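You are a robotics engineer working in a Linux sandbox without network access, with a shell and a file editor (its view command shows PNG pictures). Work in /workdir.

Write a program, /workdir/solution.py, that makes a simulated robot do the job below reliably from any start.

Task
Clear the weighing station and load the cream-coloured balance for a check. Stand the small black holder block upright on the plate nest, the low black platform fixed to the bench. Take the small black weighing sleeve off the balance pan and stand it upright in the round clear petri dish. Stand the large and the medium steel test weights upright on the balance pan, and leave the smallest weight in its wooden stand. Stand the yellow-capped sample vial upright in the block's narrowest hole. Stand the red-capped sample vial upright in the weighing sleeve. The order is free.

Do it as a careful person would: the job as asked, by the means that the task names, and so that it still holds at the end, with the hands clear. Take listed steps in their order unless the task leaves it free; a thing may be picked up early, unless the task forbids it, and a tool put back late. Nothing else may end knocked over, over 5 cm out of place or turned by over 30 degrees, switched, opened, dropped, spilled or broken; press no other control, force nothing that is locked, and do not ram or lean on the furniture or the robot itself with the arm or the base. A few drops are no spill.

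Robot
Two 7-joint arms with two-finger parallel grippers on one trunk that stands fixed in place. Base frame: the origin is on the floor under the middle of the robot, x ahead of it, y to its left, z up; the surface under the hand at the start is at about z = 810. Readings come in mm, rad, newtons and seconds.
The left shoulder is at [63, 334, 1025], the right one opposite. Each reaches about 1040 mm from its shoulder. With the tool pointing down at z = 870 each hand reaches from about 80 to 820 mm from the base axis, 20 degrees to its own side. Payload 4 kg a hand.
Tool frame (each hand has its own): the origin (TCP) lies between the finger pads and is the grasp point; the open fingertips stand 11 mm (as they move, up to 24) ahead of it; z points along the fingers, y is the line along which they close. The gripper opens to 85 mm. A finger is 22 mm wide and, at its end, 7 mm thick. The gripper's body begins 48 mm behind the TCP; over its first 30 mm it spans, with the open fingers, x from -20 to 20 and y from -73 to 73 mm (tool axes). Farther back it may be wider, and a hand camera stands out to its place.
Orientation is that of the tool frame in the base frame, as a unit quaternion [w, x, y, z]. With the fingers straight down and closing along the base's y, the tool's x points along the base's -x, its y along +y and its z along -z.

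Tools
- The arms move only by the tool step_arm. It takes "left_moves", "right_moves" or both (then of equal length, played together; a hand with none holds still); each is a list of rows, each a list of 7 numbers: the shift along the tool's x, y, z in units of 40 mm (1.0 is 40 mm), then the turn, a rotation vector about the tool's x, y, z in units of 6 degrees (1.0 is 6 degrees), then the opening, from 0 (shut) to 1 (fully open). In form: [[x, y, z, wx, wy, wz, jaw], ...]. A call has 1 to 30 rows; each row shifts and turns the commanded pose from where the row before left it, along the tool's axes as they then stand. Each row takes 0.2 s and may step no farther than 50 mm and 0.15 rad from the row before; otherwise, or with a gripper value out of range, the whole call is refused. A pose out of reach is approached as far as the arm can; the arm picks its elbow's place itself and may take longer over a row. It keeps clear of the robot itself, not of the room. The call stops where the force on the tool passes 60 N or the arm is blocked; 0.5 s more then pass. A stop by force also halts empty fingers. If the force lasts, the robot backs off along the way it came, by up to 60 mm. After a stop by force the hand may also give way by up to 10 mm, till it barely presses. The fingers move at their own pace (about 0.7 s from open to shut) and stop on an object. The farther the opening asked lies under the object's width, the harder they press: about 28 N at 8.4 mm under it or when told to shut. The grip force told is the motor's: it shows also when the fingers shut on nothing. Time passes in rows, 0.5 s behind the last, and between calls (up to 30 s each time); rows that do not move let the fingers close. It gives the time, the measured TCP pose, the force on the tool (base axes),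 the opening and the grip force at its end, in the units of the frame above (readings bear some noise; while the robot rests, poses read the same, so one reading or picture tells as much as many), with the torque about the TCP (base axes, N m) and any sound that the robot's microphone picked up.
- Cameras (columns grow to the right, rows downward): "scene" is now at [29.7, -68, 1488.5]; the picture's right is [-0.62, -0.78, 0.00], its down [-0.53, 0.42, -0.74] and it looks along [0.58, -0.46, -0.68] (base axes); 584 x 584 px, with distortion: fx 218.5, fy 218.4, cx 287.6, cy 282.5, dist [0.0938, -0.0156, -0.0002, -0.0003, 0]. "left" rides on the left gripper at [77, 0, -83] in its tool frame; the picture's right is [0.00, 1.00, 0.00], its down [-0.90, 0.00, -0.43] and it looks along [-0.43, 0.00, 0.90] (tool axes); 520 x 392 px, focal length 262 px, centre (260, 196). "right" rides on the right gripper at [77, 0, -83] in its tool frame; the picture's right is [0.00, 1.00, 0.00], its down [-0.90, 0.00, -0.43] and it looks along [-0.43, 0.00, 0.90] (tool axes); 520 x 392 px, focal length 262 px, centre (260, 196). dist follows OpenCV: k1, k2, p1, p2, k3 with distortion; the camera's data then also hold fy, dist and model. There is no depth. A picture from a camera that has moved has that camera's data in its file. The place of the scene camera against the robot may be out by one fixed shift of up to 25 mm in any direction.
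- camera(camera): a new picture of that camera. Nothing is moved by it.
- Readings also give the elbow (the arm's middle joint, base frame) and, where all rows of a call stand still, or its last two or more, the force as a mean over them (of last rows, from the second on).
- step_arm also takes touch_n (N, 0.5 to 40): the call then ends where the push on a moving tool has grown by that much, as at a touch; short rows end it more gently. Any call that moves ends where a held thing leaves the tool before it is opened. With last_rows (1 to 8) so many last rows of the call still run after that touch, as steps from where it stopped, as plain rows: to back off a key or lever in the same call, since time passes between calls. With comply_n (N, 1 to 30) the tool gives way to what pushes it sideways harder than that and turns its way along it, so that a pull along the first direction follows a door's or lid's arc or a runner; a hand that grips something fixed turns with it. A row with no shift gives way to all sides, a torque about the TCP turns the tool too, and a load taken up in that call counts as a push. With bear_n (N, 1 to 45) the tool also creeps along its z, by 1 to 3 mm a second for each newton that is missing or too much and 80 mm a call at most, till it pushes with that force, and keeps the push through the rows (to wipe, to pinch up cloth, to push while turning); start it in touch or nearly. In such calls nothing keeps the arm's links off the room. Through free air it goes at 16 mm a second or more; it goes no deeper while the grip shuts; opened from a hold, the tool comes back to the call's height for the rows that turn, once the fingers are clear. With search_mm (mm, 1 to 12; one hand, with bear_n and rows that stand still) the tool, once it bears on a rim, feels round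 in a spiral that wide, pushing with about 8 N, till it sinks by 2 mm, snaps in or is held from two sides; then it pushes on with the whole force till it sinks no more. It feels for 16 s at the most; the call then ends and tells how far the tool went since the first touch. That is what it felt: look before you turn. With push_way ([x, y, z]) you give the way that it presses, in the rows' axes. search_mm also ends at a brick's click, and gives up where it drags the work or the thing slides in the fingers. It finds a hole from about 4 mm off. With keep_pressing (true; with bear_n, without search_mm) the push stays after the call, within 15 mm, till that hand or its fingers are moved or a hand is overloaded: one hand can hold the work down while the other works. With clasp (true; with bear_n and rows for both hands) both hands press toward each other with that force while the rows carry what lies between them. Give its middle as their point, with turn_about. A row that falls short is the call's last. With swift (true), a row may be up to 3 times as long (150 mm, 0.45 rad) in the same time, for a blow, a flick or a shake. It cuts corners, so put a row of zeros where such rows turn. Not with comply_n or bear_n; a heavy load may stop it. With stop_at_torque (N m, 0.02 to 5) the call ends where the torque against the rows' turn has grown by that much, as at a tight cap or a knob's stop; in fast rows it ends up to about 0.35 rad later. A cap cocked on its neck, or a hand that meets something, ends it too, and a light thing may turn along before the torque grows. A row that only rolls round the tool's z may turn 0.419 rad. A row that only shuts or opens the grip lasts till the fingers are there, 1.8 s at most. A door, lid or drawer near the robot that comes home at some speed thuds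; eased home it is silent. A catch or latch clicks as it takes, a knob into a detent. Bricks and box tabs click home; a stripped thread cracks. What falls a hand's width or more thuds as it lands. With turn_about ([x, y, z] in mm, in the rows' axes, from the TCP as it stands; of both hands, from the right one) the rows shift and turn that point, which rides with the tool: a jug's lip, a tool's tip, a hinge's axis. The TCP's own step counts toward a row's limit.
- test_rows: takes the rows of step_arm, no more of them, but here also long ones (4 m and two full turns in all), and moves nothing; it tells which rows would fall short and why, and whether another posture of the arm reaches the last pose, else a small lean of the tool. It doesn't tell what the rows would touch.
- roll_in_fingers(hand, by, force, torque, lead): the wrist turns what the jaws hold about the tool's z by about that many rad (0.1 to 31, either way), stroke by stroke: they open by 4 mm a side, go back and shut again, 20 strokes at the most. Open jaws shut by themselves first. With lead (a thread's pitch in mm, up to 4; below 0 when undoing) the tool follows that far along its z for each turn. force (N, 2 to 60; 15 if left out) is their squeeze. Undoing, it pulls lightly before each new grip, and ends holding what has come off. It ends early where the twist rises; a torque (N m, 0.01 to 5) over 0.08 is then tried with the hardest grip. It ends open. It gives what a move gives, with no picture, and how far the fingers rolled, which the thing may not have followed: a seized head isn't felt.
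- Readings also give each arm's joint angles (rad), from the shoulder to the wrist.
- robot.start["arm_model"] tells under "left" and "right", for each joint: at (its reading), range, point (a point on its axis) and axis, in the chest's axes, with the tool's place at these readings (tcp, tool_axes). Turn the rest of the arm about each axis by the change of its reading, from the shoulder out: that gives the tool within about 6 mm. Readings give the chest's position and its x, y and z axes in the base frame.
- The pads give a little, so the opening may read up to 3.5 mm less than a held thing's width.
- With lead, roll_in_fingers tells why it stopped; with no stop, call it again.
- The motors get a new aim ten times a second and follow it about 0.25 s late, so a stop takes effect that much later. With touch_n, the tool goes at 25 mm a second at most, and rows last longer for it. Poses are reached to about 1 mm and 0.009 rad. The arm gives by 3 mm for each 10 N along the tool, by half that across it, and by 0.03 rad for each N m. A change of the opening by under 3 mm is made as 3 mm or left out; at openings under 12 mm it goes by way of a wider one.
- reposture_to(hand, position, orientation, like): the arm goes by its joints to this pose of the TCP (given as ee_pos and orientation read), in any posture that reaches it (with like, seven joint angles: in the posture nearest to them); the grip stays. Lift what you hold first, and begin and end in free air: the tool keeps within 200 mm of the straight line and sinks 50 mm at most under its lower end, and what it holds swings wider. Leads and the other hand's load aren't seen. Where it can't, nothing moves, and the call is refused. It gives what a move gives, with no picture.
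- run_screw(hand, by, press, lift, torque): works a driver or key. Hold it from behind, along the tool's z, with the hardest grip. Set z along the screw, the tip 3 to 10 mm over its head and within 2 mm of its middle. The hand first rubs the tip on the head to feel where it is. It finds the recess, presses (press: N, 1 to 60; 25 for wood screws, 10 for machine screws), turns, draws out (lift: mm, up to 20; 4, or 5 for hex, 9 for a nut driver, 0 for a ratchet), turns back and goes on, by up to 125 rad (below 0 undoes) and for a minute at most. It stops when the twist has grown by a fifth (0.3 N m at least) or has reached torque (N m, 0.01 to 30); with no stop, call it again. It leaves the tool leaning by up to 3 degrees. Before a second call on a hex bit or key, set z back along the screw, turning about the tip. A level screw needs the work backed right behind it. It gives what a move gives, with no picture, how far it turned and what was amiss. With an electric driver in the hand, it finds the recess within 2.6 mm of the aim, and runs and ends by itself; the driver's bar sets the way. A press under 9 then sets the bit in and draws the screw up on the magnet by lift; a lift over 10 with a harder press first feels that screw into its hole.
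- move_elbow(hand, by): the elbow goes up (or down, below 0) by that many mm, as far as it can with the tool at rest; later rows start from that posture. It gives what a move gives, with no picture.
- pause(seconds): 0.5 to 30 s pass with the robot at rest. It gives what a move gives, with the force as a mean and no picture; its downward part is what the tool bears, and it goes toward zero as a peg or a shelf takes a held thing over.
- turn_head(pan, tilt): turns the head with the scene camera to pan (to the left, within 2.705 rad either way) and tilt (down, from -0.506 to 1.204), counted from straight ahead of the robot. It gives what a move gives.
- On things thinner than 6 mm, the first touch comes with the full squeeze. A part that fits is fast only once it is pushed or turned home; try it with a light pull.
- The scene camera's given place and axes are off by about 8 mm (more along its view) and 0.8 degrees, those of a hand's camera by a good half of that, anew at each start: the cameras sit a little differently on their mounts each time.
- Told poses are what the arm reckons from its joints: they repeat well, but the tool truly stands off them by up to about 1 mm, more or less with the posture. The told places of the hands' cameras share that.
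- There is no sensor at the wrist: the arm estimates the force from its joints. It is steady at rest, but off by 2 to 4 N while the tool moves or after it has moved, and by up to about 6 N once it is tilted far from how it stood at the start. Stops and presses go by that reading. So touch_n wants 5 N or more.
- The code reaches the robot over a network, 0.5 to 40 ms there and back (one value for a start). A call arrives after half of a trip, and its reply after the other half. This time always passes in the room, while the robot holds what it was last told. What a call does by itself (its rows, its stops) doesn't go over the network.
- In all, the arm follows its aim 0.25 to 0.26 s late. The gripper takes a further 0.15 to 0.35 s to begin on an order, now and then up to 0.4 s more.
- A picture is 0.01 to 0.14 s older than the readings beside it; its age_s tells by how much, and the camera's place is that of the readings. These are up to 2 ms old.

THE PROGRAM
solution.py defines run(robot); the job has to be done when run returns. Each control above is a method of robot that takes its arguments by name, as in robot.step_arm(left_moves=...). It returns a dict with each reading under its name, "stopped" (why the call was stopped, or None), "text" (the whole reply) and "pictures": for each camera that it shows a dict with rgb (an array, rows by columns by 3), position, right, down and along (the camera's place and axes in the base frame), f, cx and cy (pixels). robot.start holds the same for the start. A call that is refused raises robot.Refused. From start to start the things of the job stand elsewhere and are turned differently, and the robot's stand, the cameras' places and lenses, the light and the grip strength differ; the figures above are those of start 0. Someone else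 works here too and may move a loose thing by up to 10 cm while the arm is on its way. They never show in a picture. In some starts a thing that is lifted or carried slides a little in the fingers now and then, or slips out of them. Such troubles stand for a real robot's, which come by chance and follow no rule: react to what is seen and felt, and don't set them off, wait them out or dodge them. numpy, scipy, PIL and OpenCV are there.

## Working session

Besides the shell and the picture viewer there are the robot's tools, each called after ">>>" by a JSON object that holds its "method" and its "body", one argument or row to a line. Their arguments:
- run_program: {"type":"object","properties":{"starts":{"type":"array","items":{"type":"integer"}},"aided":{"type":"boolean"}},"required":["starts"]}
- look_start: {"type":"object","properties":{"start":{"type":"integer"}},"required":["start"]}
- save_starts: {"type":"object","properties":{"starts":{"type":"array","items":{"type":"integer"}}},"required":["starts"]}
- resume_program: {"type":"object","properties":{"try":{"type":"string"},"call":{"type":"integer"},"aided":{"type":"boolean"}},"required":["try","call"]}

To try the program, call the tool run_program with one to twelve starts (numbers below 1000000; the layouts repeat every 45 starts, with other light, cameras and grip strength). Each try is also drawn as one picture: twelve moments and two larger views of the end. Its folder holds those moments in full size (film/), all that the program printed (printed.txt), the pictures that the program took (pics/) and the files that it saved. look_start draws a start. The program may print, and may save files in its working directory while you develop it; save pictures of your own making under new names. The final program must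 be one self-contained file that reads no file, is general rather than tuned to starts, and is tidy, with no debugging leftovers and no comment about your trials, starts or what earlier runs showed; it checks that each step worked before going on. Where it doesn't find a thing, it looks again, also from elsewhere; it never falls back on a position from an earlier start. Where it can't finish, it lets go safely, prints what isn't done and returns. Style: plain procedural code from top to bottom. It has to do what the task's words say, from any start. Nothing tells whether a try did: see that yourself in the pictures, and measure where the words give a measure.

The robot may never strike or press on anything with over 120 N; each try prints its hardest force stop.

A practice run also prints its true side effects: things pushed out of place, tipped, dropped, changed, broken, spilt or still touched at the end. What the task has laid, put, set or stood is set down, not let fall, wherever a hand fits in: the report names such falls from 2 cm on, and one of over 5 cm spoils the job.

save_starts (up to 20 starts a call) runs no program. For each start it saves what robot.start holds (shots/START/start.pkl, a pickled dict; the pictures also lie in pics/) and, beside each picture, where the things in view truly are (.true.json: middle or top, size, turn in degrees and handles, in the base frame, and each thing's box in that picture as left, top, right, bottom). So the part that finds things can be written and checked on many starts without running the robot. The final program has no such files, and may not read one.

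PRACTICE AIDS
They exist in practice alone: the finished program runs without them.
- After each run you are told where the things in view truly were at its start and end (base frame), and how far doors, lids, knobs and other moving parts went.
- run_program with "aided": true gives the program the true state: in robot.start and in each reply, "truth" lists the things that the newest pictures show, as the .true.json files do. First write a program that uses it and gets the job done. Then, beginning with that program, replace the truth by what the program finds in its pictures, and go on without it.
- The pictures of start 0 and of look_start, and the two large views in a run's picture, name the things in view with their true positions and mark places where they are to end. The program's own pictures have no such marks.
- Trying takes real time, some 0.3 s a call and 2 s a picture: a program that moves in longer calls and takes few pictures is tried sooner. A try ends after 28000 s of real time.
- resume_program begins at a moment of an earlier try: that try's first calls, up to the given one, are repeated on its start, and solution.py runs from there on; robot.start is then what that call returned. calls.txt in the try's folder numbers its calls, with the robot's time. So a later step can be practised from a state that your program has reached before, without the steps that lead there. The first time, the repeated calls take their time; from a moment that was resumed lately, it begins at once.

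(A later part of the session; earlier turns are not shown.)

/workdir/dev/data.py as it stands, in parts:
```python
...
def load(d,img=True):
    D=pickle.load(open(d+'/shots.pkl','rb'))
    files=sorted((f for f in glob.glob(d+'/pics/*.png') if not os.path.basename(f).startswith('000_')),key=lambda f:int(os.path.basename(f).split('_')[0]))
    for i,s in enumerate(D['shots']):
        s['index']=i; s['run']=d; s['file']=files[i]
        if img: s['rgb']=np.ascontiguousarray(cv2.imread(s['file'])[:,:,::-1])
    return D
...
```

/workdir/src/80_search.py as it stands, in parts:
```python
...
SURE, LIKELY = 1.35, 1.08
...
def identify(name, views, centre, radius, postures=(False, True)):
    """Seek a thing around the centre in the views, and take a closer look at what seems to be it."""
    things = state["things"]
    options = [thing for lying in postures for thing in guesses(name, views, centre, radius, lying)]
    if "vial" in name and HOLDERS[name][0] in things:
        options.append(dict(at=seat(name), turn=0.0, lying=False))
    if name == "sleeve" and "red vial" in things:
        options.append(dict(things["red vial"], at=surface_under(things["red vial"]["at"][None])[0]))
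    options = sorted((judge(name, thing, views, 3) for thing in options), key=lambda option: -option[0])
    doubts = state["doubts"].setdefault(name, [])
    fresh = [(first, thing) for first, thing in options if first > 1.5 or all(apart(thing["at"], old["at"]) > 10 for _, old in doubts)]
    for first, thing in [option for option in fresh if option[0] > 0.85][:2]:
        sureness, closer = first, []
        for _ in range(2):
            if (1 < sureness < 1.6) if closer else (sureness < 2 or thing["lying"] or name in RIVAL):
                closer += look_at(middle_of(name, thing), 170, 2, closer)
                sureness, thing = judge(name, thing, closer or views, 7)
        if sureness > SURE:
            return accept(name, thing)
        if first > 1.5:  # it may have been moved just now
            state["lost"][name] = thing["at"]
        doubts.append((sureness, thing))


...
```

```bash
cd /workdir && cat src/90_job.py; cat dev/dish2.py
```

```text
# ---------------------------------------------------------------- picking up and setting down

def first_free(hand, pose, offsets, gap):
    """The pose shifted by the first of the offsets (up, back) that leaves the arm some ease and room."""
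    options = np.array([shifted(pose, up, back) for up, back in offsets])
    good = (strain(hand, options) < 0.97) & (clearance(hand, options, gap, load=load_of(hand)) > 7)
    return options[good.argmax() if good.any() else -1]


def headroom(name, thing, pose):
    """How far the hand must rise from the pose for its fingers to be well over the thing."""
    tilt = np.radians(pose[4])
    tips = pose[2] - FINGER_LENGTH * np.cos(tilt) - FINGER_HALF * abs(np.sin(tilt))
    return corners_of(name, thing)[:, 2].max() + 10 - tips


def let_go(hand, gap, up, back=0.0):
    set_fingers(hand, gap)
    state["held"] = None
    move(hand, shifted(pose_now(hand), up, back), step=10)


def pick_up(name, plan):
    """Close in on the thing, looking again on the way, and grip it; True if it is in the hand."""
    hand, pick, planned, back = plan["hand"], plan["pick"], state["things"][name], plan["slant"]
    up, views = SLANT_RISE if back else headroom(name, planned, pick), []
    offsets = [(up + 45, 45), (up + 45, 0), (up + 25, 30), (up + 15, 0), (up, 0)]
    if back:
        offsets = [(up + 45, back), (2.2 * up, 2.2 * back), (up + 25, back), (1.5 * up, 1.5 * back), (up, back)]
    set_fingers(hand, plan["gap"])
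    if not travel(hand, first_free(hand, pick, offsets, plan["gap"])):
        return False
    for _ in range(2):
        views.append(look(hand))
        if not still_there(name, views):
            return False
        thing = state["things"][name]
        heading = plan["pick"][3] + thing["turn"] - planned["turn"]
        pick = poses_holding(hand, thing["at"], [heading], pick[4], plan["hold"])[0]
        if not move(hand, shifted(pick, up, back), step=5, rest=1, touch_n=12):
            move(hand, shifted(pose_now(hand), 30, back), step=10)
            return False
    if not move(hand, pick, step=4, rest=1, touch_n=12):
        move(hand, shifted(pose_now(hand), up, back), step=10)
        return False
    set_fingers(hand, 0.0)
    mistaken = name in RIVAL and not plan["lying"] and abs(finger_gap(hand) - SHAPES[RIVAL[name]]["width"]) < 1.2
    if mistaken:
        swap_weights()
    if mistaken or not -3 < finger_gap(hand) - plan["width"] < 6:
        let_go(hand, plan["gap"], up, back)
        return False
    at, axes = tool_frame(hand)
    plan["place_hold"] = (plan["place_hold"] + (thing["at"] - at) @ axes - plan["hold"]) * [1, 0, 1]
    state["held"] = dict(name=name, hand=hand, load=(corners_of(name, thing) - at) @ axes, turn=thing["turn"] - heading)
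    del state["things"][name]
    move(hand, shifted(pose_now(hand), SLANT_RISE, back), step=5)
    return True


def touch_down(hand, level, force=6):
    """Go down toward the level until the load twice meets something at one height."""
    goal, last = shifted(pose_now(hand), level - pose_now(hand)[2]), np.inf
    for _ in range(5):
        move(hand, goal, step=1.5, touch_n=force)
        height = pose_now(hand)[2]
        if not state["reading"]["stopped"] or last - height < 1.2 or not still_held(hand):
            return
        last = height
        move(hand, shifted(pose_now(hand), 2.5))


def leaning(rim, hold, side, start, end, count):
    """Poses that take a vial from one (lean, aside, up) to another, counted from the pose that stands it on the rim."""
    lean, aside, up = np.linspace(start, end, count + 1)[1:].T
    across, low_edge = side * axes_at(rim)[:, 1], hold + [0, 7.5 * side, 0]
    at = rim[:3] + (axes_at(rim) - axes_of(*rim[3:], side * lean)) @ low_edge + np.outer(aside, across) + np.outer(up, [0, 0, 1])
    return np.column_stack([at, np.tile(rim[3:], (count, 1)), side * lean])


def hook_in(name, plan, rim):
    """Dip the low edge of a leaning vial into its hole, bring it to the far wall and right it there; True if it went in."""
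    hand, hold, short, beyond = plan["hand"], plan["place_hold"], -2.2, 1.2
    options = np.vstack([leaning(rim, hold, side, [-1, short, 0], [17, short, 0], 4) for side in (1, -1)])
    hard = np.maximum(strain(hand, options), strain(hand, shifted(options, up=28)))
    room = clearance(hand, options, finger_gap(hand), HOLDERS[name][0])
    lean = options[np.argmin(hard - np.minimum(room, 30) / 30 - abs(options[:, 5]) / 3 + 10 * (hard > 0.95) + 10 * (room < 4)), 5]
    side, lean, high = np.sign(lean), abs(lean), pose_now(hand)[2] - rim[2]
    steer(hand, leaning(rim, hold, side, [0, 0, high], [lean, short, high], 4))
    level = pose_now(hand)[2] - high
    steer(hand, leaning(rim, hold, side, [lean, short, high], [lean, short, -5], 25), touch_n=6)
    up = pose_now(hand)[2] - level
    if up > 1 and state["reading"]["stopped"]:  # the vial has slid down in the fingers
        plan["place_hold"] = hold - np.array([0, 0, up]) @ axes_at(rim)
    elif up <= 1 and still_held(hand):
        steer(hand, leaning(rim, hold, side, [lean, short, up], [lean, beyond, up - 1], 8))
        if steer(hand, leaning(rim, hold, side, [lean, beyond, up - 1], [0, beyond / 2, -6], 12), touch_n=8) and pose_now(hand)[2] < rim[2] - 3:
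            return True
    steer(hand, leaning(rim, hold, side, [lean, 0, up + 3], [0, 0, up + 15], 4))
    return False


def aim_at_holder(name, plan):
    """Look at the holder and at a vial in the fingers, and correct the plan; False if the holder is gone."""
    view = look(plan["hand"])
    if not (still_held(plan["hand"]) and track(HOLDERS[name][0], [view])):
        return False
    if "vial" in name:
        vial = dict(at=view["at"] + view["axes"] @ plan["place_hold"], turn=0.0, lying=False)
        sureness, vial = measure(name, vial, [view], masked=False)
        if sureness > 1:
            plan["place_hold"] = (vial["at"] - view["at"]) @ view["axes"]
    plan["target"] = seat(name)
    return True


def bring_over(name, plan, depth):
    """Bring the load over its target; the pose at which it should rest there, or None."""
    hand, place = plan["hand"], plan["place"]
    if plan["final"] and name in HOLDERS:
        offsets = [(depth + up, share * (15 + 1.3 * place[4])) for share in (1, 0.7, 0.4) for up in (28, 50, 75)]
        if not (travel(hand, first_free(hand, place, offsets, finger_gap(hand))) and aim_at_holder(name, plan)):
            return None
    place = poses_holding(hand, plan["target"], [place[3]], plan["place_tilt"], plan["place_hold"])[0]
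    over = first_free(hand, place, [(depth + 28, 0), (depth + 16, 0)], finger_gap(hand))
    return place if travel(hand, over) and move_exactly(hand, over) and still_held(hand) else None


def lower_load(name, plan):
    """Lower the load onto its target, a vial into its hole; True once it rests there."""
    hand, depth = plan["hand"], HOLDERS[name][2] if plan["final"] and name in HOLDERS else 0
    for back in (0, 0, 2, -2):
        place = bring_over(name, plan, depth)
        if place is None:
            return False
        if not depth or hook_in(name, plan, shifted(place, depth, back)):
            touch_down(hand, place[2] - 10)
            if depth and pose_now(hand)[2] > place[2] + 5:
                touch_down(hand, place[2] - 10, 10)
            if not depth or pose_now(hand)[2] < place[2] + 11:
                return still_held(hand)
        if not (still_held(hand) and move(hand, shifted(pose_now(hand), 20), step=4)):
            return False
    return False


def set_down(name, plan):
    """Carry the load to the plan's target, let go once it rests there, and see that it stands."""
    hand = plan["hand"]
    if lower_load(name, plan):
        thing = dict(at=plan["target"], turn=state["held"]["turn"] + plan["place"][3], lying=plan["lying"])
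        let_go(hand, plan["gap"], max(headroom(name, thing, pose_now(hand)), 10))
        state["things"][name] = thing
        views = [look(hand)]
        if plan["lying"] or name == "block" and plan["tilt"] != plan["place_tilt"]:
            forget(name)
        else:
            track(name, views)
        if plan["final"] and name in ("sleeve", "yellow vial"):
            track(HOLDERS[name][0], views)


def carry(name, plan):
    """Move one thing as planned; if it can't be set down there, stand it on a free spot of the bench."""
    hand, origin = plan["hand"], state["things"][name]["at"]
    state["tries"][name] += 1
    if not pick_up(name, plan):
        state["failed"].append(dict(hand=hand, pose=plan["pick"]))
        forget(name)
        return
    if still_held(hand):
        set_down(name, plan)
    if state["held"] and still_held(hand):
        state["failed"].append(dict(hand=hand, pose=plan["place"]))
        spots = [spot for spot in free_spots(name, pose_now(hand)) if all(apart(spot, at) > 160 for at in state["lost"].values())]
        for spot in spots[:12] + [origin]:
            aside = best_place(name, [dict(plan, final=False)], [spot])
            if np.isfinite(aside["cost"]) and state["held"] and still_held(hand):
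                set_down(name, aside)
    if state["held"]:
        if still_held(hand):
            touch_down(hand, BENCH_Z)
            let_go(hand, plan["gap"], 50)
        else:
            let_go(hand, 0.0, 40)
        state["lost"][name] = np.r_[pose_now(hand)[:2], BENCH_Z]


# ---------------------------------------------------------------- the job

def begin(robot):
    """Raise and park both arms, and learn from their first pictures how the hand cameras sit."""
    state.clear()
    state.update({"robot": robot, "reading": robot.start, "bench": None, "things": {}, "lost": dict.fromkeys(SHAPES),
                  "doubts": {}, "held": None, "failed": [], "tries": dict.fromkeys(SHAPES, 0), "heading": {}, "gap": dict.fromkeys(SIDE, OPEN),
                  "parked": dict.fromkeys(SIDE, False), "mount": {}, "finger views": {"left": [], "right": []}})
    for hand in SIDE:
        view_of(hand, robot.start["pictures"][hand])
        spin = np.degrees(robot.start[hand + "_joint angles"][6])
        state["heading"][hand] = bearing(hand, tool_frame(hand)[0]) - SIDE[hand] * spin
    for hand in SIDE:
        move(hand, high_pose(hand, bearing(hand, pose_now(hand))))
        look(hand)
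        park(hand)
        look(hand)
        calibrate(hand)


def check_work():
    """Look at every thing again from two sides; what isn't where it should be, or was never found, counts as lost."""
    things = state["things"]
    state["lost"].update({name: None for name in SHAPES if name not in things})
    for names in (("dish", "red vial", "sleeve"), ("block", "yellow vial"), ("large weight", "medium weight")):
        placed = [name for name in names if in_place(name)]
        views = look_at(np.mean([middle_of(name, things[name]) for name in placed], 0), 190, 2) if placed else []
        for name in placed if views else []:
            track(name, views, judge)


def run(robot):
    begin(robot)
    if not find_bench():
        print("Nothing is done: the weighing station was not found.")
        return
    find_everything()
    checked = False
    for _ in range(60):
        name, plan = next_carry()
        if name:
            carry(name, plan)
        elif checked:
            break
        else:
            check_work()
        checked = not name
        find_lost()
    for hand in SIDE:
        park(hand)
    undone = [name + (" is not in its place" if name in state["things"] else " was not found") for name in SHAPES if not in_place(name)]
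    print("Not done: " + "; ".join(undone) + "." if undone else "Everything is in its place.")
import sys; exec(open('/workdir/dev/off.py').read())
Z=[0,1,2,3,4,6,9,12,13,13.5,14,15]; SEC={'near':(45,0),'side1':(45,90),'far':(45,180),'side2':(45,270)}
res=[]
for d in sys.argv[1:]:
    V=setup(d)
    S=[v for v in V if 'dish' in truth_of(v)]
    near=[v for v in S if np.linalg.norm(camera_of(v)[0]-truth_of(v)['dish'][:3])<300 and v['held'] is None]
    near=[v for v in near if (abs(pixels(v,*camera_of(v),truth_of(v)['dish'][:3])-v['centre'])<[120,90]).all()][:6]
    O0=np.array(ring(43.4, 13.4, 32, GREY, THIN) + ring(44.0, 4.0, 16, GREY, THIN),np.float32)
    for v in near:
        OUTLINES['dish']=O0
        p=truth_of(v)['dish']; pl,s0=best_near([v],'dish',np.r_[p[:2],810,0],2)
        e=camera_of(v)[0]-pl[:3]; el=np.degrees(np.arctan2(e[2],np.hypot(*e[:2])))
        row=[]
        for z in Z:
            for k,(arc,mid) in SEC.items():
                best=[]
                for r in (42.6,43.0,43.4,43.8,44.2):
                    OUTLINES['dish']=np.array(ring(r,z,16,GREY,THIN,arc=arc,middle=mid),np.float32); best.append(match([v],'dish',pl[None],0.1)[0])
                row.append(best)
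        res.append((el,s0,np.array(row).reshape(len(Z),4,5)))
pickle.dump(res,open('/tmp/dish.pkl','wb'))
for lo,hi in ((20,50),(50,65),(65,91)):
    A=[r for r in res if lo<=r[0]<hi]; print('elev',lo,hi,len(A),'score',np.percentile([r[1] for r in A],[0,10,50]))
    M=np.mean([r[2] for r in A],0)
    for z,m in zip(Z,M): print(z,'near',m[0],'side',(m[1]+m[3])/2,'far',m[2])
```

```bash
cd /workdir && cat > /tmp/d3.py <<'E'
import pickle, numpy as np
np.set_printoptions(precision=2,suppress=True,linewidth=200)
res=pickle.load(open('/tmp/dish.pkl','rb'))
Z=[0,1,2,3,4,6,9,12,13,13.5,14,15]
print(len(res), np.percentile([r[0] for r in res],[0,10,50,90,100]))
for lo,hi in ((20,65),(65,78),(78,91)):
    A=[r for r in res if lo<=r[0]<hi]
    if not A: continue
    print('elev',lo,hi,len(A),'score',np.percentile([r[1] for r in A],[0,10,50]))
    M=np.mean([r[2] for r in A],0)
    for z,m in zip(Z,M): print(z,'near',m[0],'side',(m[1]+m[3])/2,'far',m[2])
E
python3 /tmp/d3.py; cat dev/off.py; cat dev/dishtest.py
```

```text
72 [50.46 60.29 75.57 87.06 89.1 ]
elev 20 65 14 score [0.15 0.18 0.27]
0 near [0.19 0.16 0.11 0.11 0.12] side [0.22 0.2  0.2  0.19 0.19] far [0.12 0.13 0.14 0.13 0.1 ]
1 near [0.21 0.18 0.16 0.1  0.11] side [0.18 0.19 0.2  0.21 0.19] far [0.14 0.12 0.1  0.08 0.06]
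2 near [0.2  0.21 0.18 0.14 0.1 ] side [0.16 0.18 0.2  0.22 0.2 ] far [0.1  0.08 0.06 0.06 0.06]
3 near [0.2  0.2  0.2  0.18 0.13] side [0.16 0.19 0.2  0.22 0.21] far [0.07 0.06 0.07 0.07 0.06]
4 near [0.24 0.2  0.19 0.2  0.18] side [0.18 0.21 0.21 0.22 0.21] far [0.07 0.07 0.06 0.06 0.05]
6 near [0.25 0.26 0.23 0.2  0.2 ] side [0.23 0.22 0.22 0.21 0.24] far [0.05 0.05 0.04 0.03 0.03]
9 near [0.3  0.18 0.23 0.27 0.23] side [0.27 0.26 0.23 0.23 0.24] far [0.05 0.09 0.12 0.1  0.08]
12 near [0.36 0.38 0.31 0.19 0.25] side [0.24 0.24 0.28 0.28 0.24] far [0.17 0.17 0.11 0.08 0.2 ]
13 near [0.25 0.39 0.38 0.26 0.21] side [0.21 0.24 0.32 0.29 0.18] far [0.12 0.1  0.2  0.22 0.17]
13.5 near [0.21 0.34 0.41 0.31 0.18] side [0.18 0.24 0.32 0.28 0.15] far [0.11 0.19 0.23 0.17 0.09]
14 near [0.18 0.28 0.4  0.38 0.19] side [0.17 0.27 0.31 0.25 0.12] far [0.16 0.23 0.18 0.09 0.05]
15 near [0.14 0.18 0.32 0.4  0.35] side [0.2  0.26 0.28 0.22 0.11] far [0.18 0.1  0.06 0.06 0.07]
elev 65 78 23 score [0.21 0.22 0.34]
0 near [0.24 0.24 0.2  0.19 0.16] side [0.25 0.18 0.15 0.2  0.21] far [0.2  0.1  0.04 0.12 0.16]
1 near [0.26 0.23 0.24 0.2  0.17] side [0.19 0.15 0.18 0.21 0.22] far [0.06 0.07 0.14 0.15 0.15]
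2 near [0.27 0.24 0.25 0.23 0.18] side [0.15 0.17 0.2  0.22 0.23] far [0.1  0.14 0.15 0.15 0.12]
3 near [0.28 0.25 0.25 0.25 0.2 ] side [0.16 0.2  0.2  0.23 0.23] far [0.14 0.15 0.14 0.11 0.07]
4 near [0.32 0.26 0.26 0.25 0.25] side [0.18 0.22 0.21 0.23 0.24] far [0.15 0.13 0.09 0.06 0.05]
6 near [0.29 0.31 0.26 0.25 0.25] side [0.22 0.26 0.24 0.24 0.27] far [0.07 0.05 0.06 0.09 0.11]
9 near [0.36 0.3  0.23 0.29 0.28] side [0.29 0.29 0.26 0.25 0.28] far [0.12 0.11 0.1  0.15 0.22]
12 near [0.27 0.41 0.39 0.15 0.23] side [0.23 0.22 0.33 0.35 0.23] far [0.23 0.2  0.15 0.23 0.29]
13 near [0.18 0.38 0.42 0.27 0.14] side [0.17 0.28 0.39 0.31 0.14] far [0.17 0.17 0.27 0.28 0.13]
13.5 near [0.16 0.34 0.43 0.33 0.12] side [0.17 0.32 0.38 0.27 0.1 ] far [0.16 0.24 0.3  0.17 0.09]
14 near [0.16 0.3  0.43 0.38 0.14] side [0.22 0.34 0.35 0.23 0.1 ] far [0.21 0.3  0.22 0.09 0.1 ]
15 near [0.16 0.2  0.4  0.41 0.23] side [0.29 0.32 0.26 0.19 0.14] far [0.28 0.15 0.08 0.12 0.13]
elev 78 91 35 score [0.19 0.33 0.46]
0 near [0.27 0.16 0.09 0.31 0.36] side [0.19 0.04 0.01 0.14 0.23] far [0.19 0.08 0.06 0.12 0.15]
1 near [0.24 0.07 0.19 0.33 0.36] side [0.09 0.01 0.06 0.2  0.3 ] far [0.08 0.06 0.11 0.14 0.13]
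2 near [0.2  0.08 0.29 0.35 0.36] side [0.04 0.   0.14 0.24 0.34] far [0.05 0.11 0.12 0.12 0.18]
3 near [0.12 0.15 0.32 0.36 0.35] side [0.01 0.06 0.2  0.31 0.39] far [0.11 0.1  0.13 0.14 0.25]
4 near [0.1  0.25 0.34 0.37 0.26] side [0.01 0.13 0.25 0.36 0.38] far [0.1  0.13 0.11 0.22 0.33]
6 near [0.2  0.36 0.36 0.33 0.19] side [0.13 0.26 0.41 0.37 0.13] far [0.11 0.13 0.28 0.33 0.24]
9 near [0.42 0.32 0.19 0.32 0.38] side [0.38 0.43 0.22 0.15 0.4 ] far [0.32 0.35 0.27 0.24 0.36]
12 near [0.31 0.13 0.42 0.41 0.15] side [0.33 0.04 0.38 0.42 0.18] far [0.3  0.19 0.39 0.44 0.2 ]
13 near [0.19 0.23 0.46 0.31 0.1 ] side [0.1  0.22 0.43 0.32 0.1 ] far [0.11 0.37 0.46 0.25 0.13]
13.5 near [0.15 0.31 0.46 0.25 0.09] side [0.05 0.32 0.43 0.23 0.11] far [0.19 0.42 0.43 0.15 0.14]
14 near [0.12 0.37 0.45 0.19 0.09] side [0.08 0.39 0.4  0.17 0.13] far [0.31 0.47 0.32 0.11 0.19]
15 near [0.18 0.43 0.38 0.11 0.14] side [0.25 0.42 0.27 0.12 0.15] far [0.46 0.37 0.12 0.17 0.2 ]
import sys,time; sys.path.insert(0,'/workdir/dev')
from data import *
from mont import mont
exec(''.join(open(f).read() for f in sorted(glob.glob('/workdir/src/[1-8]*.py'))))
np.set_printoptions(suppress=True,precision=2,linewidth=200)
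NAMES = {"vial holder block": "block", "weighing sleeve": "sleeve", "petri dish": "dish", "hundred gram test weight": "large weight", "fifty gram test weight": "medium weight"}
def truth_of(v):
    if 'T' in v: return v['T']
    out={}
    for t in v['truth'] or []:
        n=NAMES.get(t['name']); p=np.array(t.get('centre',t.get('top',[0,0,0])),float)
        if t['name']=='sample vial':
            b=to_bench(p)
            if b[1]<-185 and b[0]<-80: continue
            uv=pixels(v,*camera_of(v),p+[0,0,20*(t.get('tilt',0)<45)])
            if not(12<uv[0]<508 and 12<uv[1]<380): continue
            w=12 if t.get('tilt',0)>45 else 7
            pa=layers_of(v)[max(int(uv[1])-w,0):int(uv[1])+w+1,max(int(uv[0])-w,0):int(uv[0])+w+1]; pa=pa-np.median(layers_of(v)[::9,::9],(0,1))
            r,y=np.percentile(pa[...,1],85),np.percentile(pa[...,2],85)
            if max(r,y)<.12: continue
            n='red vial' if r>y else 'yellow vial'
        if n:
            z=t['foot_top_z'][0] if 'foot_top_z' in t else p[2]-(3 if n=='sleeve' else 4)
            out[n]=np.r_[p[:2],z,t['yaw'],t.get('tilt',0)]
    v['T']=out
    return out
def setup(d):
    D=load(d); state.clear(); V=D['shots']
    state.update({'bench':D['bench'],'mount':{},'things':{},'held':None,'failed':[],'parked':{'left':False,'right':False},'finger views':{},'D':D})
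    for h in SIDE:
        rgb=np.ascontiguousarray(cv2.imread(f'{d}/pics/000_{h}.png')[:,:,::-1])
        state['finger views'][h]=[dict(hand=h,rgb=rgb,gap=85.2,f=V[0]['f'],centre=V[0]['centre'])]+[v for v in V[:18] if v['hand']==h and v['gap']>84.6]; calibrate(h)
    for v in V:
        if 'load' not in v:
            v['load']=None
            c=[t for t in v['truth'] if v['held'] and t['name']==KEY[v['held']]]
            if c:
                t=min(c,key=lambda t:np.linalg.norm(np.array(t.get('centre',t.get('top')))-v['at'])); p=t.get('centre',t.get('top'))
                v['load']=(corners_of(v['held'],dict(at=np.r_[p[:2],t.get('foot_top_z',[p[2]-3])[0]],turn=t['yaw'],lying=False))-v['at'])@v['axes']
    return V
def overlay(v,name,place,half=40,size=256,g=.7,dots=True):
    eye,axes=camera_of(v); o=OUTLINES[name]; p=np.array(place[:3]); p=p+[0,0,AXIS_HEIGHT.get(name,0)]
    P=o[:,:3]@outline_axes(name,np.array([place[3]]),(eye-p)[None])[0].T+p; uv=pixels(v,eye,axes,P); c=uv.mean(0); k=size/2/(half*v['f']/((P.mean(0)-eye)@axes[:,2]))
    im=cv2.warpAffine(v['rgb'],np.array([[k,0,size/2-k*c[0]],[0,k,size/2-k*c[1]]]),(size,size),flags=cv2.INTER_CUBIC); im=(255*(im/255.)**g).astype(np.uint8)
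    for q,r in zip((uv-c)*k+size/2,o) if dots else []: cv2.circle(im,tuple(int(round(a*4)) for a in q),4,{-1:(0,160,255),0:(0,255,0),1:(255,60,255),2:(255,255,0),3:(255,0,0),4:(255,255,255)}[int(r[7])],-1,cv2.LINE_AA,2)
    return im
import sys; exec(open('/workdir/dev/off.py').read())
src=open('/workdir/src/70_find.py').read(); m=src[src.index('def match('):src.index('def climb(')]
base=m
def variant(k,gain):
    s=base.replace("3 * abs(on - (inner + outer) / 2) - abs(inner - outer) / 2",
       f"{gain} * abs(cv2.blur(on - (inner + outer) / 2, ({k}, 1))) - abs(cv2.blur(inner - outer, ({k}, 1))) / 2")
    assert s!=base; return s
O0=OUTLINES['dish'].copy(); O1=np.array(ring(43.4, 13.4, 72, GREY, THIN) + ring(44.0, 4.0, 36, GREY, THIN),np.float32)
VAR={'old':(base,O0),'k3':(variant(3,3),O0),'d3':(variant(3,3),O1),'d5':(variant(5,3),O1),'d7':(variant(7,3),O1)}
R={k:([],[],[]) for k in VAR}
rng=np.random.default_rng(0)
for d in sys.argv[1:]:
    V=setup(d); T=None
    S=[v for v in V if 'dish' in truth_of(v)]
    near=[v for v in S if np.linalg.norm(camera_of(v)[0]-truth_of(v)['dish'][:3])<330 and v['held'] in (None,'sleeve')]
    near=[v for v in near if (abs(pixels(v,*camera_of(v),truth_of(v)['dish'][:3])-v['centre'])<[150,110]).all()][:6]
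    line=d[-16:]
    for k,(code,O) in VAR.items():
        exec(code); OUTLINES['dish']=O; t,f=[],[]
        for v in near:
            p=truth_of(v)['dish']; t.append(best_near([v],'dish',np.r_[p[:2],810,0],3)[1])
            for off in ([40,25],[-35,45],[-30,-50]): f.append(best_near([v],'dish',np.r_[p[:2]+off,810,0],7)[1])
        R[k][0].extend(t); R[k][1].extend(f); line+=f" | {k} {min(t,default=0):.2f} {max(f,default=0):.2f}"
    print(line,flush=True)
for k,(t,f,_) in R.items(): print(k,len(t),np.percentile(t,[0,2,5,25,50]),np.percentile(f,[50,90,98,100]))
```

```bash
cd /workdir && python3 - <<'E'
p='src/80_search.py'; s=open(p).read()
a='''        sureness, closer = first, []
        for _ in range(2):
            if (1 < sureness < 1.6) if closer else'''
b='''        sureness, closer, enough = first, [], SURE if name == "dish" else 1.6
        for _ in range(2):
            if (1 < sureness < enough) if closer else'''
assert a in s
open(p,'w').write(s.replace(a,b))
E
cat dev/build.sh; dev/build.sh final; wc solution.py; cat src/20_room.py src/30_plan.py
```

```text
#!/bin/bash
cd /workdir
if [ "$1" = final ]; then cat src/[1-9]*.py > solution.py
else cat src/[1-9]*.py dev/wrap.py $1 > solution.py; fi
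python3 -c "import ast;ast.parse(open('/workdir/solution.py').read())"
 1576 10349 78152 solution.py
# ---------------------------------------------------------------- the arm and the room around it

def axes_of(heading, tilt, lean=0.0):
    """The tool's axes as columns."""
    heading, tilt, lean = (np.radians(angle)[..., None] for angle in np.broadcast_arrays(heading, tilt, lean))
    ahead = np.cos(heading) * [1, 0, 0] + np.sin(heading) * [0, 1, 0]
    up = np.cos(lean) * [0, 0, 1] + np.sin(lean) * np.cross(ahead, [0, 0, 1])
    x, z = np.cos(tilt) * ahead + np.sin(tilt) * up, np.sin(tilt) * ahead - np.cos(tilt) * up
    return np.stack([x, np.cross(z, x), z], -1)


def axes_at(poses):
    return axes_of(*np.moveaxis(poses[..., 3:], -1, 0))


def shoulder(hand):
    return np.array([60.0, 330.0 * SIDE[hand], 1025.0])


def bearing(hand, points):
    offset = np.asarray(points)[..., :2] - shoulder(hand)[:2]
    return np.degrees(np.arctan2(offset[..., 1], offset[..., 0]))


def unwound(hand, poses):
    """The same poses with the heading that the wrist reaches without passing its stop."""
    poses = np.array(poses, float)
    poses[..., 3] = bearing(hand, poses) + wrap(poses[..., 3] - bearing(hand, poses))
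    return poses


def angle_about(axis, start, end):
    return np.arctan2((np.cross(start, end) * axis).sum(-1), (start * end).sum(-1))


def posture(hand, poses):
    """Elbow, wrist and joint angles of the arm that holds these poses with its elbow up."""
    axes = axes_at(poses)
    tool = axes[..., 2]
    wrist = poses[..., :3] - HAND_LENGTH * tool
    line = wrist - shoulder(hand)
    span = np.clip(np.linalg.norm(line, axis=-1, keepdims=True), 120, UPPER_ARM + FOREARM - 0.1)
    line = unit(line)
    up = unit([0, 0, 1] - line * line[..., 2:])
    along = (UPPER_ARM ** 2 - FOREARM ** 2 + span ** 2) / (2 * span)
    upper = along * line + np.sqrt(UPPER_ARM ** 2 - along ** 2) * up
    elbow = shoulder(hand) + upper
    fore, hinge = unit(wrist - elbow), np.cross(up, line)
    bend = unit(np.cross(fore, tool))
    side = SIDE[hand]
    joints = np.stack([-side * np.radians(bearing(hand, wrist)),
                       angle_about(hinge, np.array([0, 0, 1.0]), unit(upper)),
                       np.zeros(line.shape[:-1]),
                       angle_about(hinge, unit(upper), fore),
                       side * angle_about(fore, hinge, bend),
                       angle_about(bend, fore, tool),
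                       side * angle_about(tool, bend, -axes[..., 1])], -1)
    return elbow, wrist, joints


def strain(hand, poses):
    """0 for an easy posture, 1 at the end of what the arm can do."""
    elbow, wrist, joints = posture(hand, poses)
    span, line = np.linalg.norm(wrist - shoulder(hand), axis=-1), unit(wrist - shoulder(hand))
    hand_angle, forearm_angle = (np.arccos(np.clip((unit(part) * line).sum(-1), -1, 1)) for part in (poses[..., :3] - wrist, wrist - elbow))
    least_bend = hand_angle - forearm_angle  # wherever the elbow swings; at 0 the wrist may flip over
    roll, bend, spin = np.abs(np.moveaxis(joints[..., 4:], -1, 0))
    spin = np.where(roll < 2, spin, np.radians(abs(poses[..., 3] - bearing(hand, poses))) + 1.5)
    return np.max([0 * span, (span - 640) / 94.5, (380 - span) / 95, (260 - apart(poses, shoulder(hand))) / 90,
                   (0.3 - joints[..., 1]) / 0.25,
                   (0.5 - least_bend) / 0.55, (bend - 1.7) / 0.25, (roll - 1.2) / 2.1, (spin - 1.6) / 1.1,
                   abs(poses[..., 3] - bearing(hand, poses)) / 40 - 3,
                   (-SIDE[hand] * bearing(hand, wrist) - 55) / 30,
                   (SIDE[hand] * bearing(hand, wrist) - 100) / 30], axis=0)


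def fingertip(gap):
    return np.sqrt(57.4 ** 2 - (gap / 2 - 5.6) ** 2) - 32.9


def hand_balls(gap):
    """Balls (x, y, z, radius) in the tool frame that cover the hand."""
    y, tip = gap / 2, fingertip(gap)
    pivot = np.array([5, y + 25.5, tip - 51, 8])
    knuckle = np.array([5, 55 + gap / 12, -63 - gap / 3.6, 9])
    quarter = np.array([[7.5, y + 3.3, tip - 3.5, 3.5], [7, y + 4, tip - 13, 4.2], [6, y + 5.5, tip - 26, 5.5],
                        [6, y + 9, tip - 40, 8], [12, y / 2 + 9, tip / 2 - 62, 9], pivot, knuckle, (pivot + knuckle) / 2])
    half = np.vstack([quarter, quarter * [-1, 1, 1, 1], [[0, 20, -76, 22], [62, 22, -158, 28], [-36, 10, -103, 22]]])
    middle = [[83, 0, -97, 26], [50, 0, -100, 24], [0, 0, -103, 42], [0, 0, -140, 40], [0, 0, -180, 40],
              [0, 0, -220, 44], [0, 0, -262, 50], [0, 0, -HAND_LENGTH, 58]]
    return np.vstack([half, half * [1, -1, 1, 1], middle])


def girth(name, thing):
    """How high the axis of a lying thing is over the surface, and its width in the fingers."""
    if name == "block":
        return (BLOCK_HALF[0], 2 * BLOCK_HALF[1]) if thing["lying"] == BROAD else (BLOCK_HALF[1], 2 * BLOCK_HALF[0])
    return SHAPES[name]["radius"], SHAPES[name]["width"]


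def corners_of(name, thing):
    """Points around both ends of a loose thing."""
    radius, height = SHAPES[name]["radius"], SHAPES[name]["height"]
    points = np.array([turned([radius, 0, z], angle) for z in (0, height) for angle in range(0, 360, 45)])
    if name == "block":
        points[:, :2] = np.clip(1.1 * points[:, :2], -BLOCK_HALF, BLOCK_HALF)
    if thing["lying"]:
        points = turned(points, 90 * (thing["lying"] != BROAD))[:, ::-1] + [-height / 2, 0, girth(name, thing)[0]]
    return thing["at"] + turned(points, thing["turn"])


def fixed_solids():
    """Rows of (x, y, half x, half y, bottom, top, ring, rounding) in the bench frame."""
    rows = [[(x0 + x1) / 2, (y0 + y1) / 2, (x1 - x0) / 2, (y1 - y0) / 2, bottom, top, 0, 0]
            for x0, x1, y0, y1, bottom, top in FIXTURES]
    for radius, points in CABLES:
        for start, end in zip(points, points[1:]):
            count = 1 + int(apart(start, end) / (1.7 * radius))
            rise = abs(end[2] - start[2]) / count / 2 + radius
            rows += [[x, y, 0, 0, z - rise, z + rise, 0, radius] for x, y, z in np.linspace(start, end, 2 * count + 1)[1::2]]
    return np.array(rows)


FIXED_SOLIDS = fixed_solids()


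def loose_solids(skip=None):
    rows = []
    for name, thing in state["things"].items():
        if name != skip:
            radius, height = SHAPES[name]["radius"], SHAPES[name]["height"]
            if thing["lying"]:
                radius, height = np.hypot(girth(name, thing)[0], height / 2), 2 * girth(name, thing)[0]
            ring, rounding = (radius - 1, 1.0) if name == "dish" else (0.0, radius)
            rows.append([*to_bench(thing["at"])[:2], 0, 0, 0, thing["at"][2] + height, ring, rounding])
    return np.reshape(rows, (-1, 8))


def distance_to(solids, points, far=100.0):
    """How far the points are from the nearest solid, up to `far`."""
    points = to_bench(points).astype(np.float32)
    least = np.full(points.shape[:-1], far, np.float32)
    x, y, z = (points[..., i].copy() for i in range(3))
    low, high = points.reshape(-1, 3).min(0) - far, points.reshape(-1, 3).max(0) + far
    half = solids[:, 2:4] + solids[:, 6:].sum(1, keepdims=True)
    near = (solids[:, :2] + half > low[:2]).all(1) & (solids[:, :2] - half < high[:2]).all(1) & (solids[:, 5] > low[2])
    for cx, cy, hx, hy, bottom, top, ring, rounding in solids[near].tolist():
        aside = np.sqrt(np.maximum(abs(x - cx) - hx, 0) ** 2 + np.maximum(abs(y - cy) - hy, 0) ** 2)
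        aside = np.maximum(abs(aside - ring) - rounding, 0)
        least = np.minimum(least, np.sqrt(aside ** 2 + np.maximum(np.maximum(z - top, bottom - z), 0) ** 2))
    return least


def clearance(hand, poses, gap, skip=None, load=None):
    """Least free distance around the hand, the arm and the `load`, a set of points in the tool frame."""
    solids, balls = np.vstack([FIXED_SOLIDS, loose_solids(skip)]), hand_balls(gap)
    if load is not None:
        balls = np.vstack([balls, np.column_stack([load, np.zeros(len(load))])])
    centres = poses[:, None, :3] + balls[:, :3] @ axes_at(poses).swapaxes(1, 2)
    column = np.where(centres[..., 2] < 1150, apart(centres, shoulder(hand)) - 70, np.inf)
    least = (np.minimum(distance_to(solids, centres), column) - balls[:, 3]).min(1)
    elbow, wrist, _ = posture(hand, poses)
    forearm = elbow[:, None] + np.linspace(0, 0.85, 6)[:, None] * (wrist - elbow)[:, None]
    room = distance_to(solids, forearm).min(1) - 53
    return np.minimum(least, np.maximum(0.4 * room, room - 12))  # the elbow may swing a little


def surface_under(points):
    """The points moved onto the surface below them; their z is nan where no loose thing can rest."""
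    points = np.column_stack([points[:, :2], np.zeros(len(points))])
    x, y = to_bench(points).T[:2]
    for x0, x1, y0, y1, bottom, top in FIXTURES:
        points[(x > x0 + 2) & (x < x1 - 2) & (y > y0 + 2) & (y < y1 - 2) & (points[:, 2] < top) & (bottom == 0), 2] = top
    points[~np.isin(points[:, 2], [BENCH_Z, NEST_Z, BALANCE_Z, PAN_Z]), 2] = np.nan
    if "dish" in state["things"]:
        points[apart(points, state["things"]["dish"]["at"]) < 38, 2] = DISH_Z
    return points


def shifted(pose, up=0.0, back=0.0):
    pose = np.array(pose, float)
    pose[..., 2] += up
    pose[..., 0] -= back * np.cos(np.radians(pose[..., 3]))
    pose[..., 1] -= back * np.sin(np.radians(pose[..., 3]))
    return pose


# ---------------------------------------------------------------- choosing grips and paths

TILTS = (-30, -22, -10, 0, 10, 22, 30, 38, 46, 54, 62, 68, 74)
SWIVELS = np.arange(-150, 151, 10.0)
FINGER_LENGTH, FINGER_HALF, CORNER = 24.0, 11.0, 4.5
SLANT_RISE = 14.0


def poses_holding(hand, point, headings, tilt, hold):
    """Poses that bring `hold`, a point in the tool frame, to the given point; without headings, from all sides in reach."""
    if headings is None:
        headings = bearing(hand, point) + SWIVELS / (5 if apart(point, shoulder(hand)) > 980 else 1)
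    at = point - axes_of(headings, tilt) @ hold
    return unwound(hand, np.column_stack([at, headings, np.full(len(at), tilt)]))


def standing_grips(name, thing, cramped):
    """Ways to hold a standing thing; where room is short, also off its middle or at another height."""
    usual, other = SHAPES[name]["grips"]
    ways = [(None, SHAPES[name]["width"])]
    if name == "block":
        ways = [(thing["turn"] + np.array([0, 180]), 2 * BLOCK_HALF[1]), (thing["turn"] + np.array([90, 270]), 2 * BLOCK_HALF[0])]
    grips = []
    for tilt in TILTS:
        s, c = np.sin(np.radians(tilt)), np.cos(np.radians(tilt))
        middle = FINGER_LENGTH / 2 * s
        by_corner = np.sign(tilt) * (FINGER_LENGTH * abs(s) + FINGER_HALF * c - CORNER)
        variants = [(middle, usual, 0.0)]
        for height, extra in ((usual, 0.0), ((usual + other) / 2, 0.3), (other, 0.5)) if cramped else ():
            if name == "block":
                variants += [(middle + aside, height, extra + abs(aside) / 15) for aside in (-12, 0, 12) if aside or extra]
                continue
            variants += [(middle, height, extra)] if extra else []
            if tilt and height + 2 * FINGER_HALF * abs(s) - CORNER * abs(s) / c < 0.66 * SHAPES[name]["height"]:
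                variants += [(by_corner, height, extra + 1.6), ((middle + by_corner) / 2, height, extra + 0.6)]
        for ahead, height, extra in variants:
            hold = axes_of(0, tilt).T @ [ahead, 0, -height - FINGER_LENGTH * c - FINGER_HALF * abs(s)]
            cost = min(((tilt - 34) / 35) ** 2 if "vial" in name else ((tilt - 25) / 45) ** 2, 2) + extra
            risk = 0 if "vial" not in name else np.inf if extra else 6 * (tilt < 10)
            grips += [dict(headings=headings, width=width, gap=width + (9 if cramped else 14), tilt=tilt, hold=hold, slant=0,
                           place_tilt=tilt, place_hold=hold, lying=False, cost=cost, risk=risk) for headings, width in ways]
    return grips


def lying_grip(name, thing, turn, width, tilt, ahead, cost, quarter=0):
    """A hold with the fingertips `ahead` of a lying thing's middle; it is set down a quarter turn on, or as it lay."""
    radius, height, axes = girth(name, thing)[0], SHAPES[name]["height"], axes_of(0, tilt)
    tool = np.array([ahead, 0, max(2.5 + FINGER_HALF * abs(axes[2, 0]), radius - 8)]) - FINGER_LENGTH * axes[:, 2]
    hold, foot = -axes.T @ tool, axes.T @ ([-quarter * height / 2, 0, radius] - tool)
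    return dict(headings=np.array([thing["turn"] + turn]), width=width, gap=width + 9, tilt=tilt, hold=hold, slant=0, turn=turn,
                place_tilt=tilt + 90 * quarter, place_hold=foot if quarter else hold, lying=not quarter, cost=cost, risk=np.inf)


def lying_grips(name, thing, cramped):
    """Ways to hold a lying thing: from its top's side to stand it up, else by any part to lay it where there is room."""
    height, width = SHAPES[name]["height"], girth(name, thing)[1]
    upright, flat = [], []
    for way in (1, -1):
        for lean in (22, 30, 38, 46, 54, 62, 70):
            along = FINGER_HALF * np.cos(np.radians(lean)) - 0.28 * height
            upright.append(lying_grip(name, thing, 90 - 90 * way, width, -way * lean, way * along, 0, way))
        for tilt in (-46, -30, -15, 0, 10, 20, 30, 38, 46, 54, 62, 70):
            for share in (0, -0.3, 0.3, -0.55, 0.4):
                flat.append(lying_grip(name, thing, 90 - 90 * way, width, tilt, way * share * height, 5 + 3 * abs(share)))
            for aside in (0, -7, 7):
                flat.append(lying_grip(name, thing, 90 * way, height, tilt, aside, 6 + abs(aside) / 7))
    askew = [dict(grip, headings=grip["headings"] + [-25, -13, 13, 25], gap=grip["gap"] + 9, cost=grip["cost"] + 2) for grip in flat]
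    return upright + flat + askew if cramped else upright


def best_poses(hand, name, groups, gap, slants):
    """From each group of poses around the thing, the one with most ease and room, and its cost."""
    poses, back = np.vstack(groups), np.repeat(slants, [len(group) for group in groups])
    rise = np.where(back, SLANT_RISE, 35)
    hard = np.maximum(strain(hand, poses), strain(hand, shifted(poses, rise, back)))
    costs, within = np.where(hard < 1, 2.5 * hard ** 3 + 30 * np.maximum(hard - 0.9, 0), np.inf), np.flatnonzero(hard < 1)
    for share, weight in ((0, 0), (0.17, 4), (0.55, 0), (1, 2)):
        if len(within):
            room = clearance(hand, shifted(poses[within], share * rise[within], share * back[within]), gap, name)
            costs[within] += weight * (np.clip(1 - room / 8, 0, 1) + np.clip(1 - room / 16, 0, 1) ** 2)
            costs[within] += np.where(room < -1, np.inf, 3 * np.maximum(1.5 - room, 0))
            within = within[room >= -1]
    costs += 0.1 * ((poses[:, 3] - bearing(hand, poses)) / 60) ** 2
    for failed in state["failed"]:
        if failed["hand"] == hand:
            costs += 2 * ((apart(poses, failed["pose"]) < 40) & (abs(poses[:, 3:] - failed["pose"][3:]).max(1) < 15))
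    best, first = [], 0
    for group in groups:
        i = first + costs[first:first + len(group)].argmin()
        best.append((poses[i], costs[i]))
        first += len(group)
    return best


def picks(name, thing, cramped=False):
    """The grips that can be had on a thing, the cheapest first; where room is short, the hand may come in aslant."""
    grips, found = (lying_grips if thing["lying"] else standing_grips)(name, thing, cramped), []
    if cramped:
        grips += [dict(grip, slant=back * np.sign(grip["tilt"]), cost=grip["cost"] + 1.5)
                  for grip in grips if abs(grip["tilt"]) >= 20 for back in (14, SHAPES[name]["radius"] + 28)]
    for gap in {grip["gap"] for grip in grips}:
        alike = [grip for grip in grips if grip["gap"] == gap]
        for hand in SIDE:
            groups = [poses_holding(hand, thing["at"], grip["headings"], grip["tilt"], grip["hold"]) for grip in alike]
            for grip, (pose, cost) in zip(alike, best_poses(hand, name, groups, gap, [grip["slant"] for grip in alike])):
                if np.isfinite(cost):
                    found.append(dict(grip, hand=hand, pick=pose, cost=grip["cost"] + cost))
    return sorted(found, key=lambda grip: grip["cost"])


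def finishing(grips):
    """The grips with which the thing can go to its end place; the risk of missing that adds to their cost."""
    return [dict(grip, cost=grip["cost"] + grip["risk"], final=True) for grip in grips if np.isfinite(grip["risk"])]


def laying_headings(hand, target, grip):
    """Headings that lay a thing down with its top toward the arm, so that it can be stood up next."""
    return bearing(hand, target) + SWIVELS[abs(wrap(SWIVELS - grip["turn"])) > 115]


def best_place(name, grips, targets):
    """The cheapest plan that sets the thing down on one of the targets with one of the grips."""
    best = dict(cost=np.inf)
    for hand in SIDE:
        own = [grip for grip in grips if grip["hand"] == hand]
        for target in targets if own else []:
            groups = [poses_holding(hand, target, laying_headings(hand, target, grip) if grip["lying"] else None,
                                    grip["place_tilt"], grip["place_hold"]) for grip in own]
            for grip, (pose, cost) in zip(own, best_poses(hand, name, groups, max(grip["gap"] for grip in own), [0] * len(own))):
                if grip["cost"] + cost < best["cost"]:
                    best = dict(grip, cost=grip["cost"] + cost, place=pose, target=target)
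    return best


def seat(name):
    """Where the thing's foot belongs in its holder, as the holder stands now."""
    holder, floor, _ = HOLDERS[name]
    stand = state["things"][holder]
    return stand["at"] + turned(np.r_[NARROW_HOLE * (holder == "block"), floor], stand["turn"])


def in_place(name):
    things = state["things"]
    if name not in things or things[name]["lying"]:
        return False
    at = things[name]["at"]
    if name in HOLDERS:
        return in_place(HOLDERS[name][0]) and apart(at, seat(name)) < (31 if name == "sleeve" else 8) and abs(at[2] - seat(name)[2]) < 5
    if name == "block":
        return at[2] == NEST_Z and (abs(to_bench(at)[:2]) < [32, 16]).all()
    return name == "dish" or at[2] == PAN_Z and (abs(to_bench(at)[:2] - PAN) < [30, 22]).all()


def targets(name):
    """Free places where the thing is to end."""
    if name in HOLDERS and not in_place(HOLDERS[name][0]):
        return [from_bench([0, 0, NEST_Z + 25])]
    if "vial" in name:
        return [seat(name)]
    if name == "sleeve":
        spots = seat(name) + [[0, 0, 0]]
    elif name == "block":
        spots = from_bench([[0, 0, NEST_Z]])
    else:
        crowded = any(thing["at"][2] == PAN_Z for other, thing in state["things"].items() if other != name)
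        spots = from_bench([[*(PAN + (x, y)), PAN_Z] for x in ((-19, 19) if crowded else (17,)) for y in (-10, 10)])
    return list(spots[distance_to(loose_solids(name), spots) > SHAPES[name]["radius"] + 4])


def free_spots(name, near):
    """Places on the bench where the thing can stand well clear of everything, the nearest first."""
    x, y = np.meshgrid(np.arange(-100, 400, 50.0), np.arange(-130, 550, 50.0))
    spots = surface_under(from_bench(np.column_stack([x.ravel(), y.ravel()])))
    spots = spots[(spots[:, 2] == BENCH_Z) & (apart(spots, near) > 30)]
    spots = spots[distance_to(np.vstack([FIXED_SOLIDS[2:], loose_solids(name)]), spots) > SHAPES[name]["radius"] + 45]
    return spots[apart(spots, near).argsort()]


def plan_carry(name):
    """The best way to bring a thing to its place: in one go, or first to a spot on the bench."""
    thing, goals = state["things"][name], targets(name)
    ready = name not in HOLDERS or in_place(HOLDERS[name][0])
    for cramped in (False, True):
        grips = picks(name, thing, cramped)
        best = best_place(name, finishing(grips)[:150], goals if ready else [])
        if best["cost"] < 3.5:
            return best
    few = [grip for hand in SIDE for grip in [grip for grip in grips if grip["hand"] == hand][:12]]
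    for spot in free_spots(name, thing["at"]) if few and goals else []:
        detour = 2.5 + apart(spot, thing["at"]) / 300
        if grips[0]["cost"] + detour > best["cost"]:
            break
        first = best_place(name, few, [spot])
        if first["cost"] + detour < best["cost"]:
            there = dict(at=spot, turn=thing["turn"] + first["place"][3] - first["pick"][3], lying=first["lying"] and thing["lying"])
            again = picks(name, there)
            second = best_place(name, again, [spot]) if there["lying"] else best_place(name, finishing(again), goals)
            if first["cost"] + detour + second["cost"] < best["cost"]:
                best = dict(first, cost=first["cost"] + detour + second["cost"], final=False)
    return best


def next_carry():
    """The thing to move next and its plan: first what lies or is hard to reach, then what is easiest."""
    things, choices = state["things"], []
    for name in [name for name in things if not in_place(name) and state["tries"][name] < 14]:
        urgent = things[name]["lying"] or min(apart(things[name]["at"], shoulder(hand)) for hand in SIDE) > 990
        waits = name in HOLDERS and not in_place(HOLDERS[name][0])
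        waits |= "weight" in name and "sleeve" in things and things["sleeve"]["at"][2] == PAN_Z
        if urgent or not waits:
            plan = plan_carry(name)
            if np.isfinite(plan["cost"]):
                choices.append((plan["cost"] - 20 * urgent + 2 * state["tries"][name], name, plan))
    return min(choices, key=lambda choice: choice[0])[1:] if choices else (None, None)


def between(start, end, step, turn):
    change = np.abs(end - start)
    count = int(np.ceil(max(np.linalg.norm(change[:3]) / step, (change[3] + change[4]) / turn, 1)))
    return np.linspace(start, end, count + 1)[1:]


def route(hand, start, goal, gap, load=None):
    """Corner poses of a low, free path that rises, crosses over the loose things and comes down."""
    ends = np.array([start, goal])
    hang = FINGER_LENGTH if load is None else -(axes_at(ends) @ load.T)[:, 2].min()
    floor = BENCH_Z + SHAPES["block"]["height"] + 14 + hang
    rng, options = np.random.default_rng(0), []
    for height in np.arange(floor, HIGH + 30, 20):
        options.append([np.r_[end[:2], max(end[2], height), end[3:]] for end in ends])
    for i in range(600):
        first, last = (np.r_[end[:2], max(end[2], rng.uniform(floor - 25, floor + 120)), end[3:]] for end in ends)
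        via = first + (last - first) * rng.uniform(0.1, 0.9) + rng.normal(0, [130, 130, 0, 25, 12 * (load is None)])
        via[2] = rng.uniform(floor, HIGH + 20)
        options.append([shifted(first, back=i % 2 * rng.uniform(-30, 50)), via, shifted(last, back=i % 2 * rng.uniform(-30, 50))])

    def length(corners):
        steps = np.diff([start, *corners, goal], axis=0) * [1, 1, 1 if load is None else 3, 1, 1]
        return np.linalg.norm(steps, axis=1).sum() + 80 * len(corners)

    at_ends, options = clearance(hand, ends, gap, load=load), sorted(options, key=length)
    for limit, margin in ((0.8, 22), (0.97, 14), (1.05, 8)):
        for corners in options:
            path = np.array([start, *corners, goal])
            poses = np.vstack([between(a, b, 15, 6) for a, b in zip(path, path[1:])])
            away = apart(poses[:, None], ends) + abs(poses[:, None, 3:] - ends[:, 3:]).sum(-1)
            if (strain(hand, poses) > np.maximum(limit, (strain(hand, ends) + 0.08 - away / 1500).max(1))).any():
                continue
            needed = np.minimum(margin, (np.minimum(0.8 * at_ends, 8) - 0.3 + 0.12 * away).min(1))
            if (clearance(hand, poses, gap, load=load) >= needed).all():
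                return [pose for pose, before in zip(path[1:], path) if np.abs(pose - before).max() > 0.01]
    return None
```

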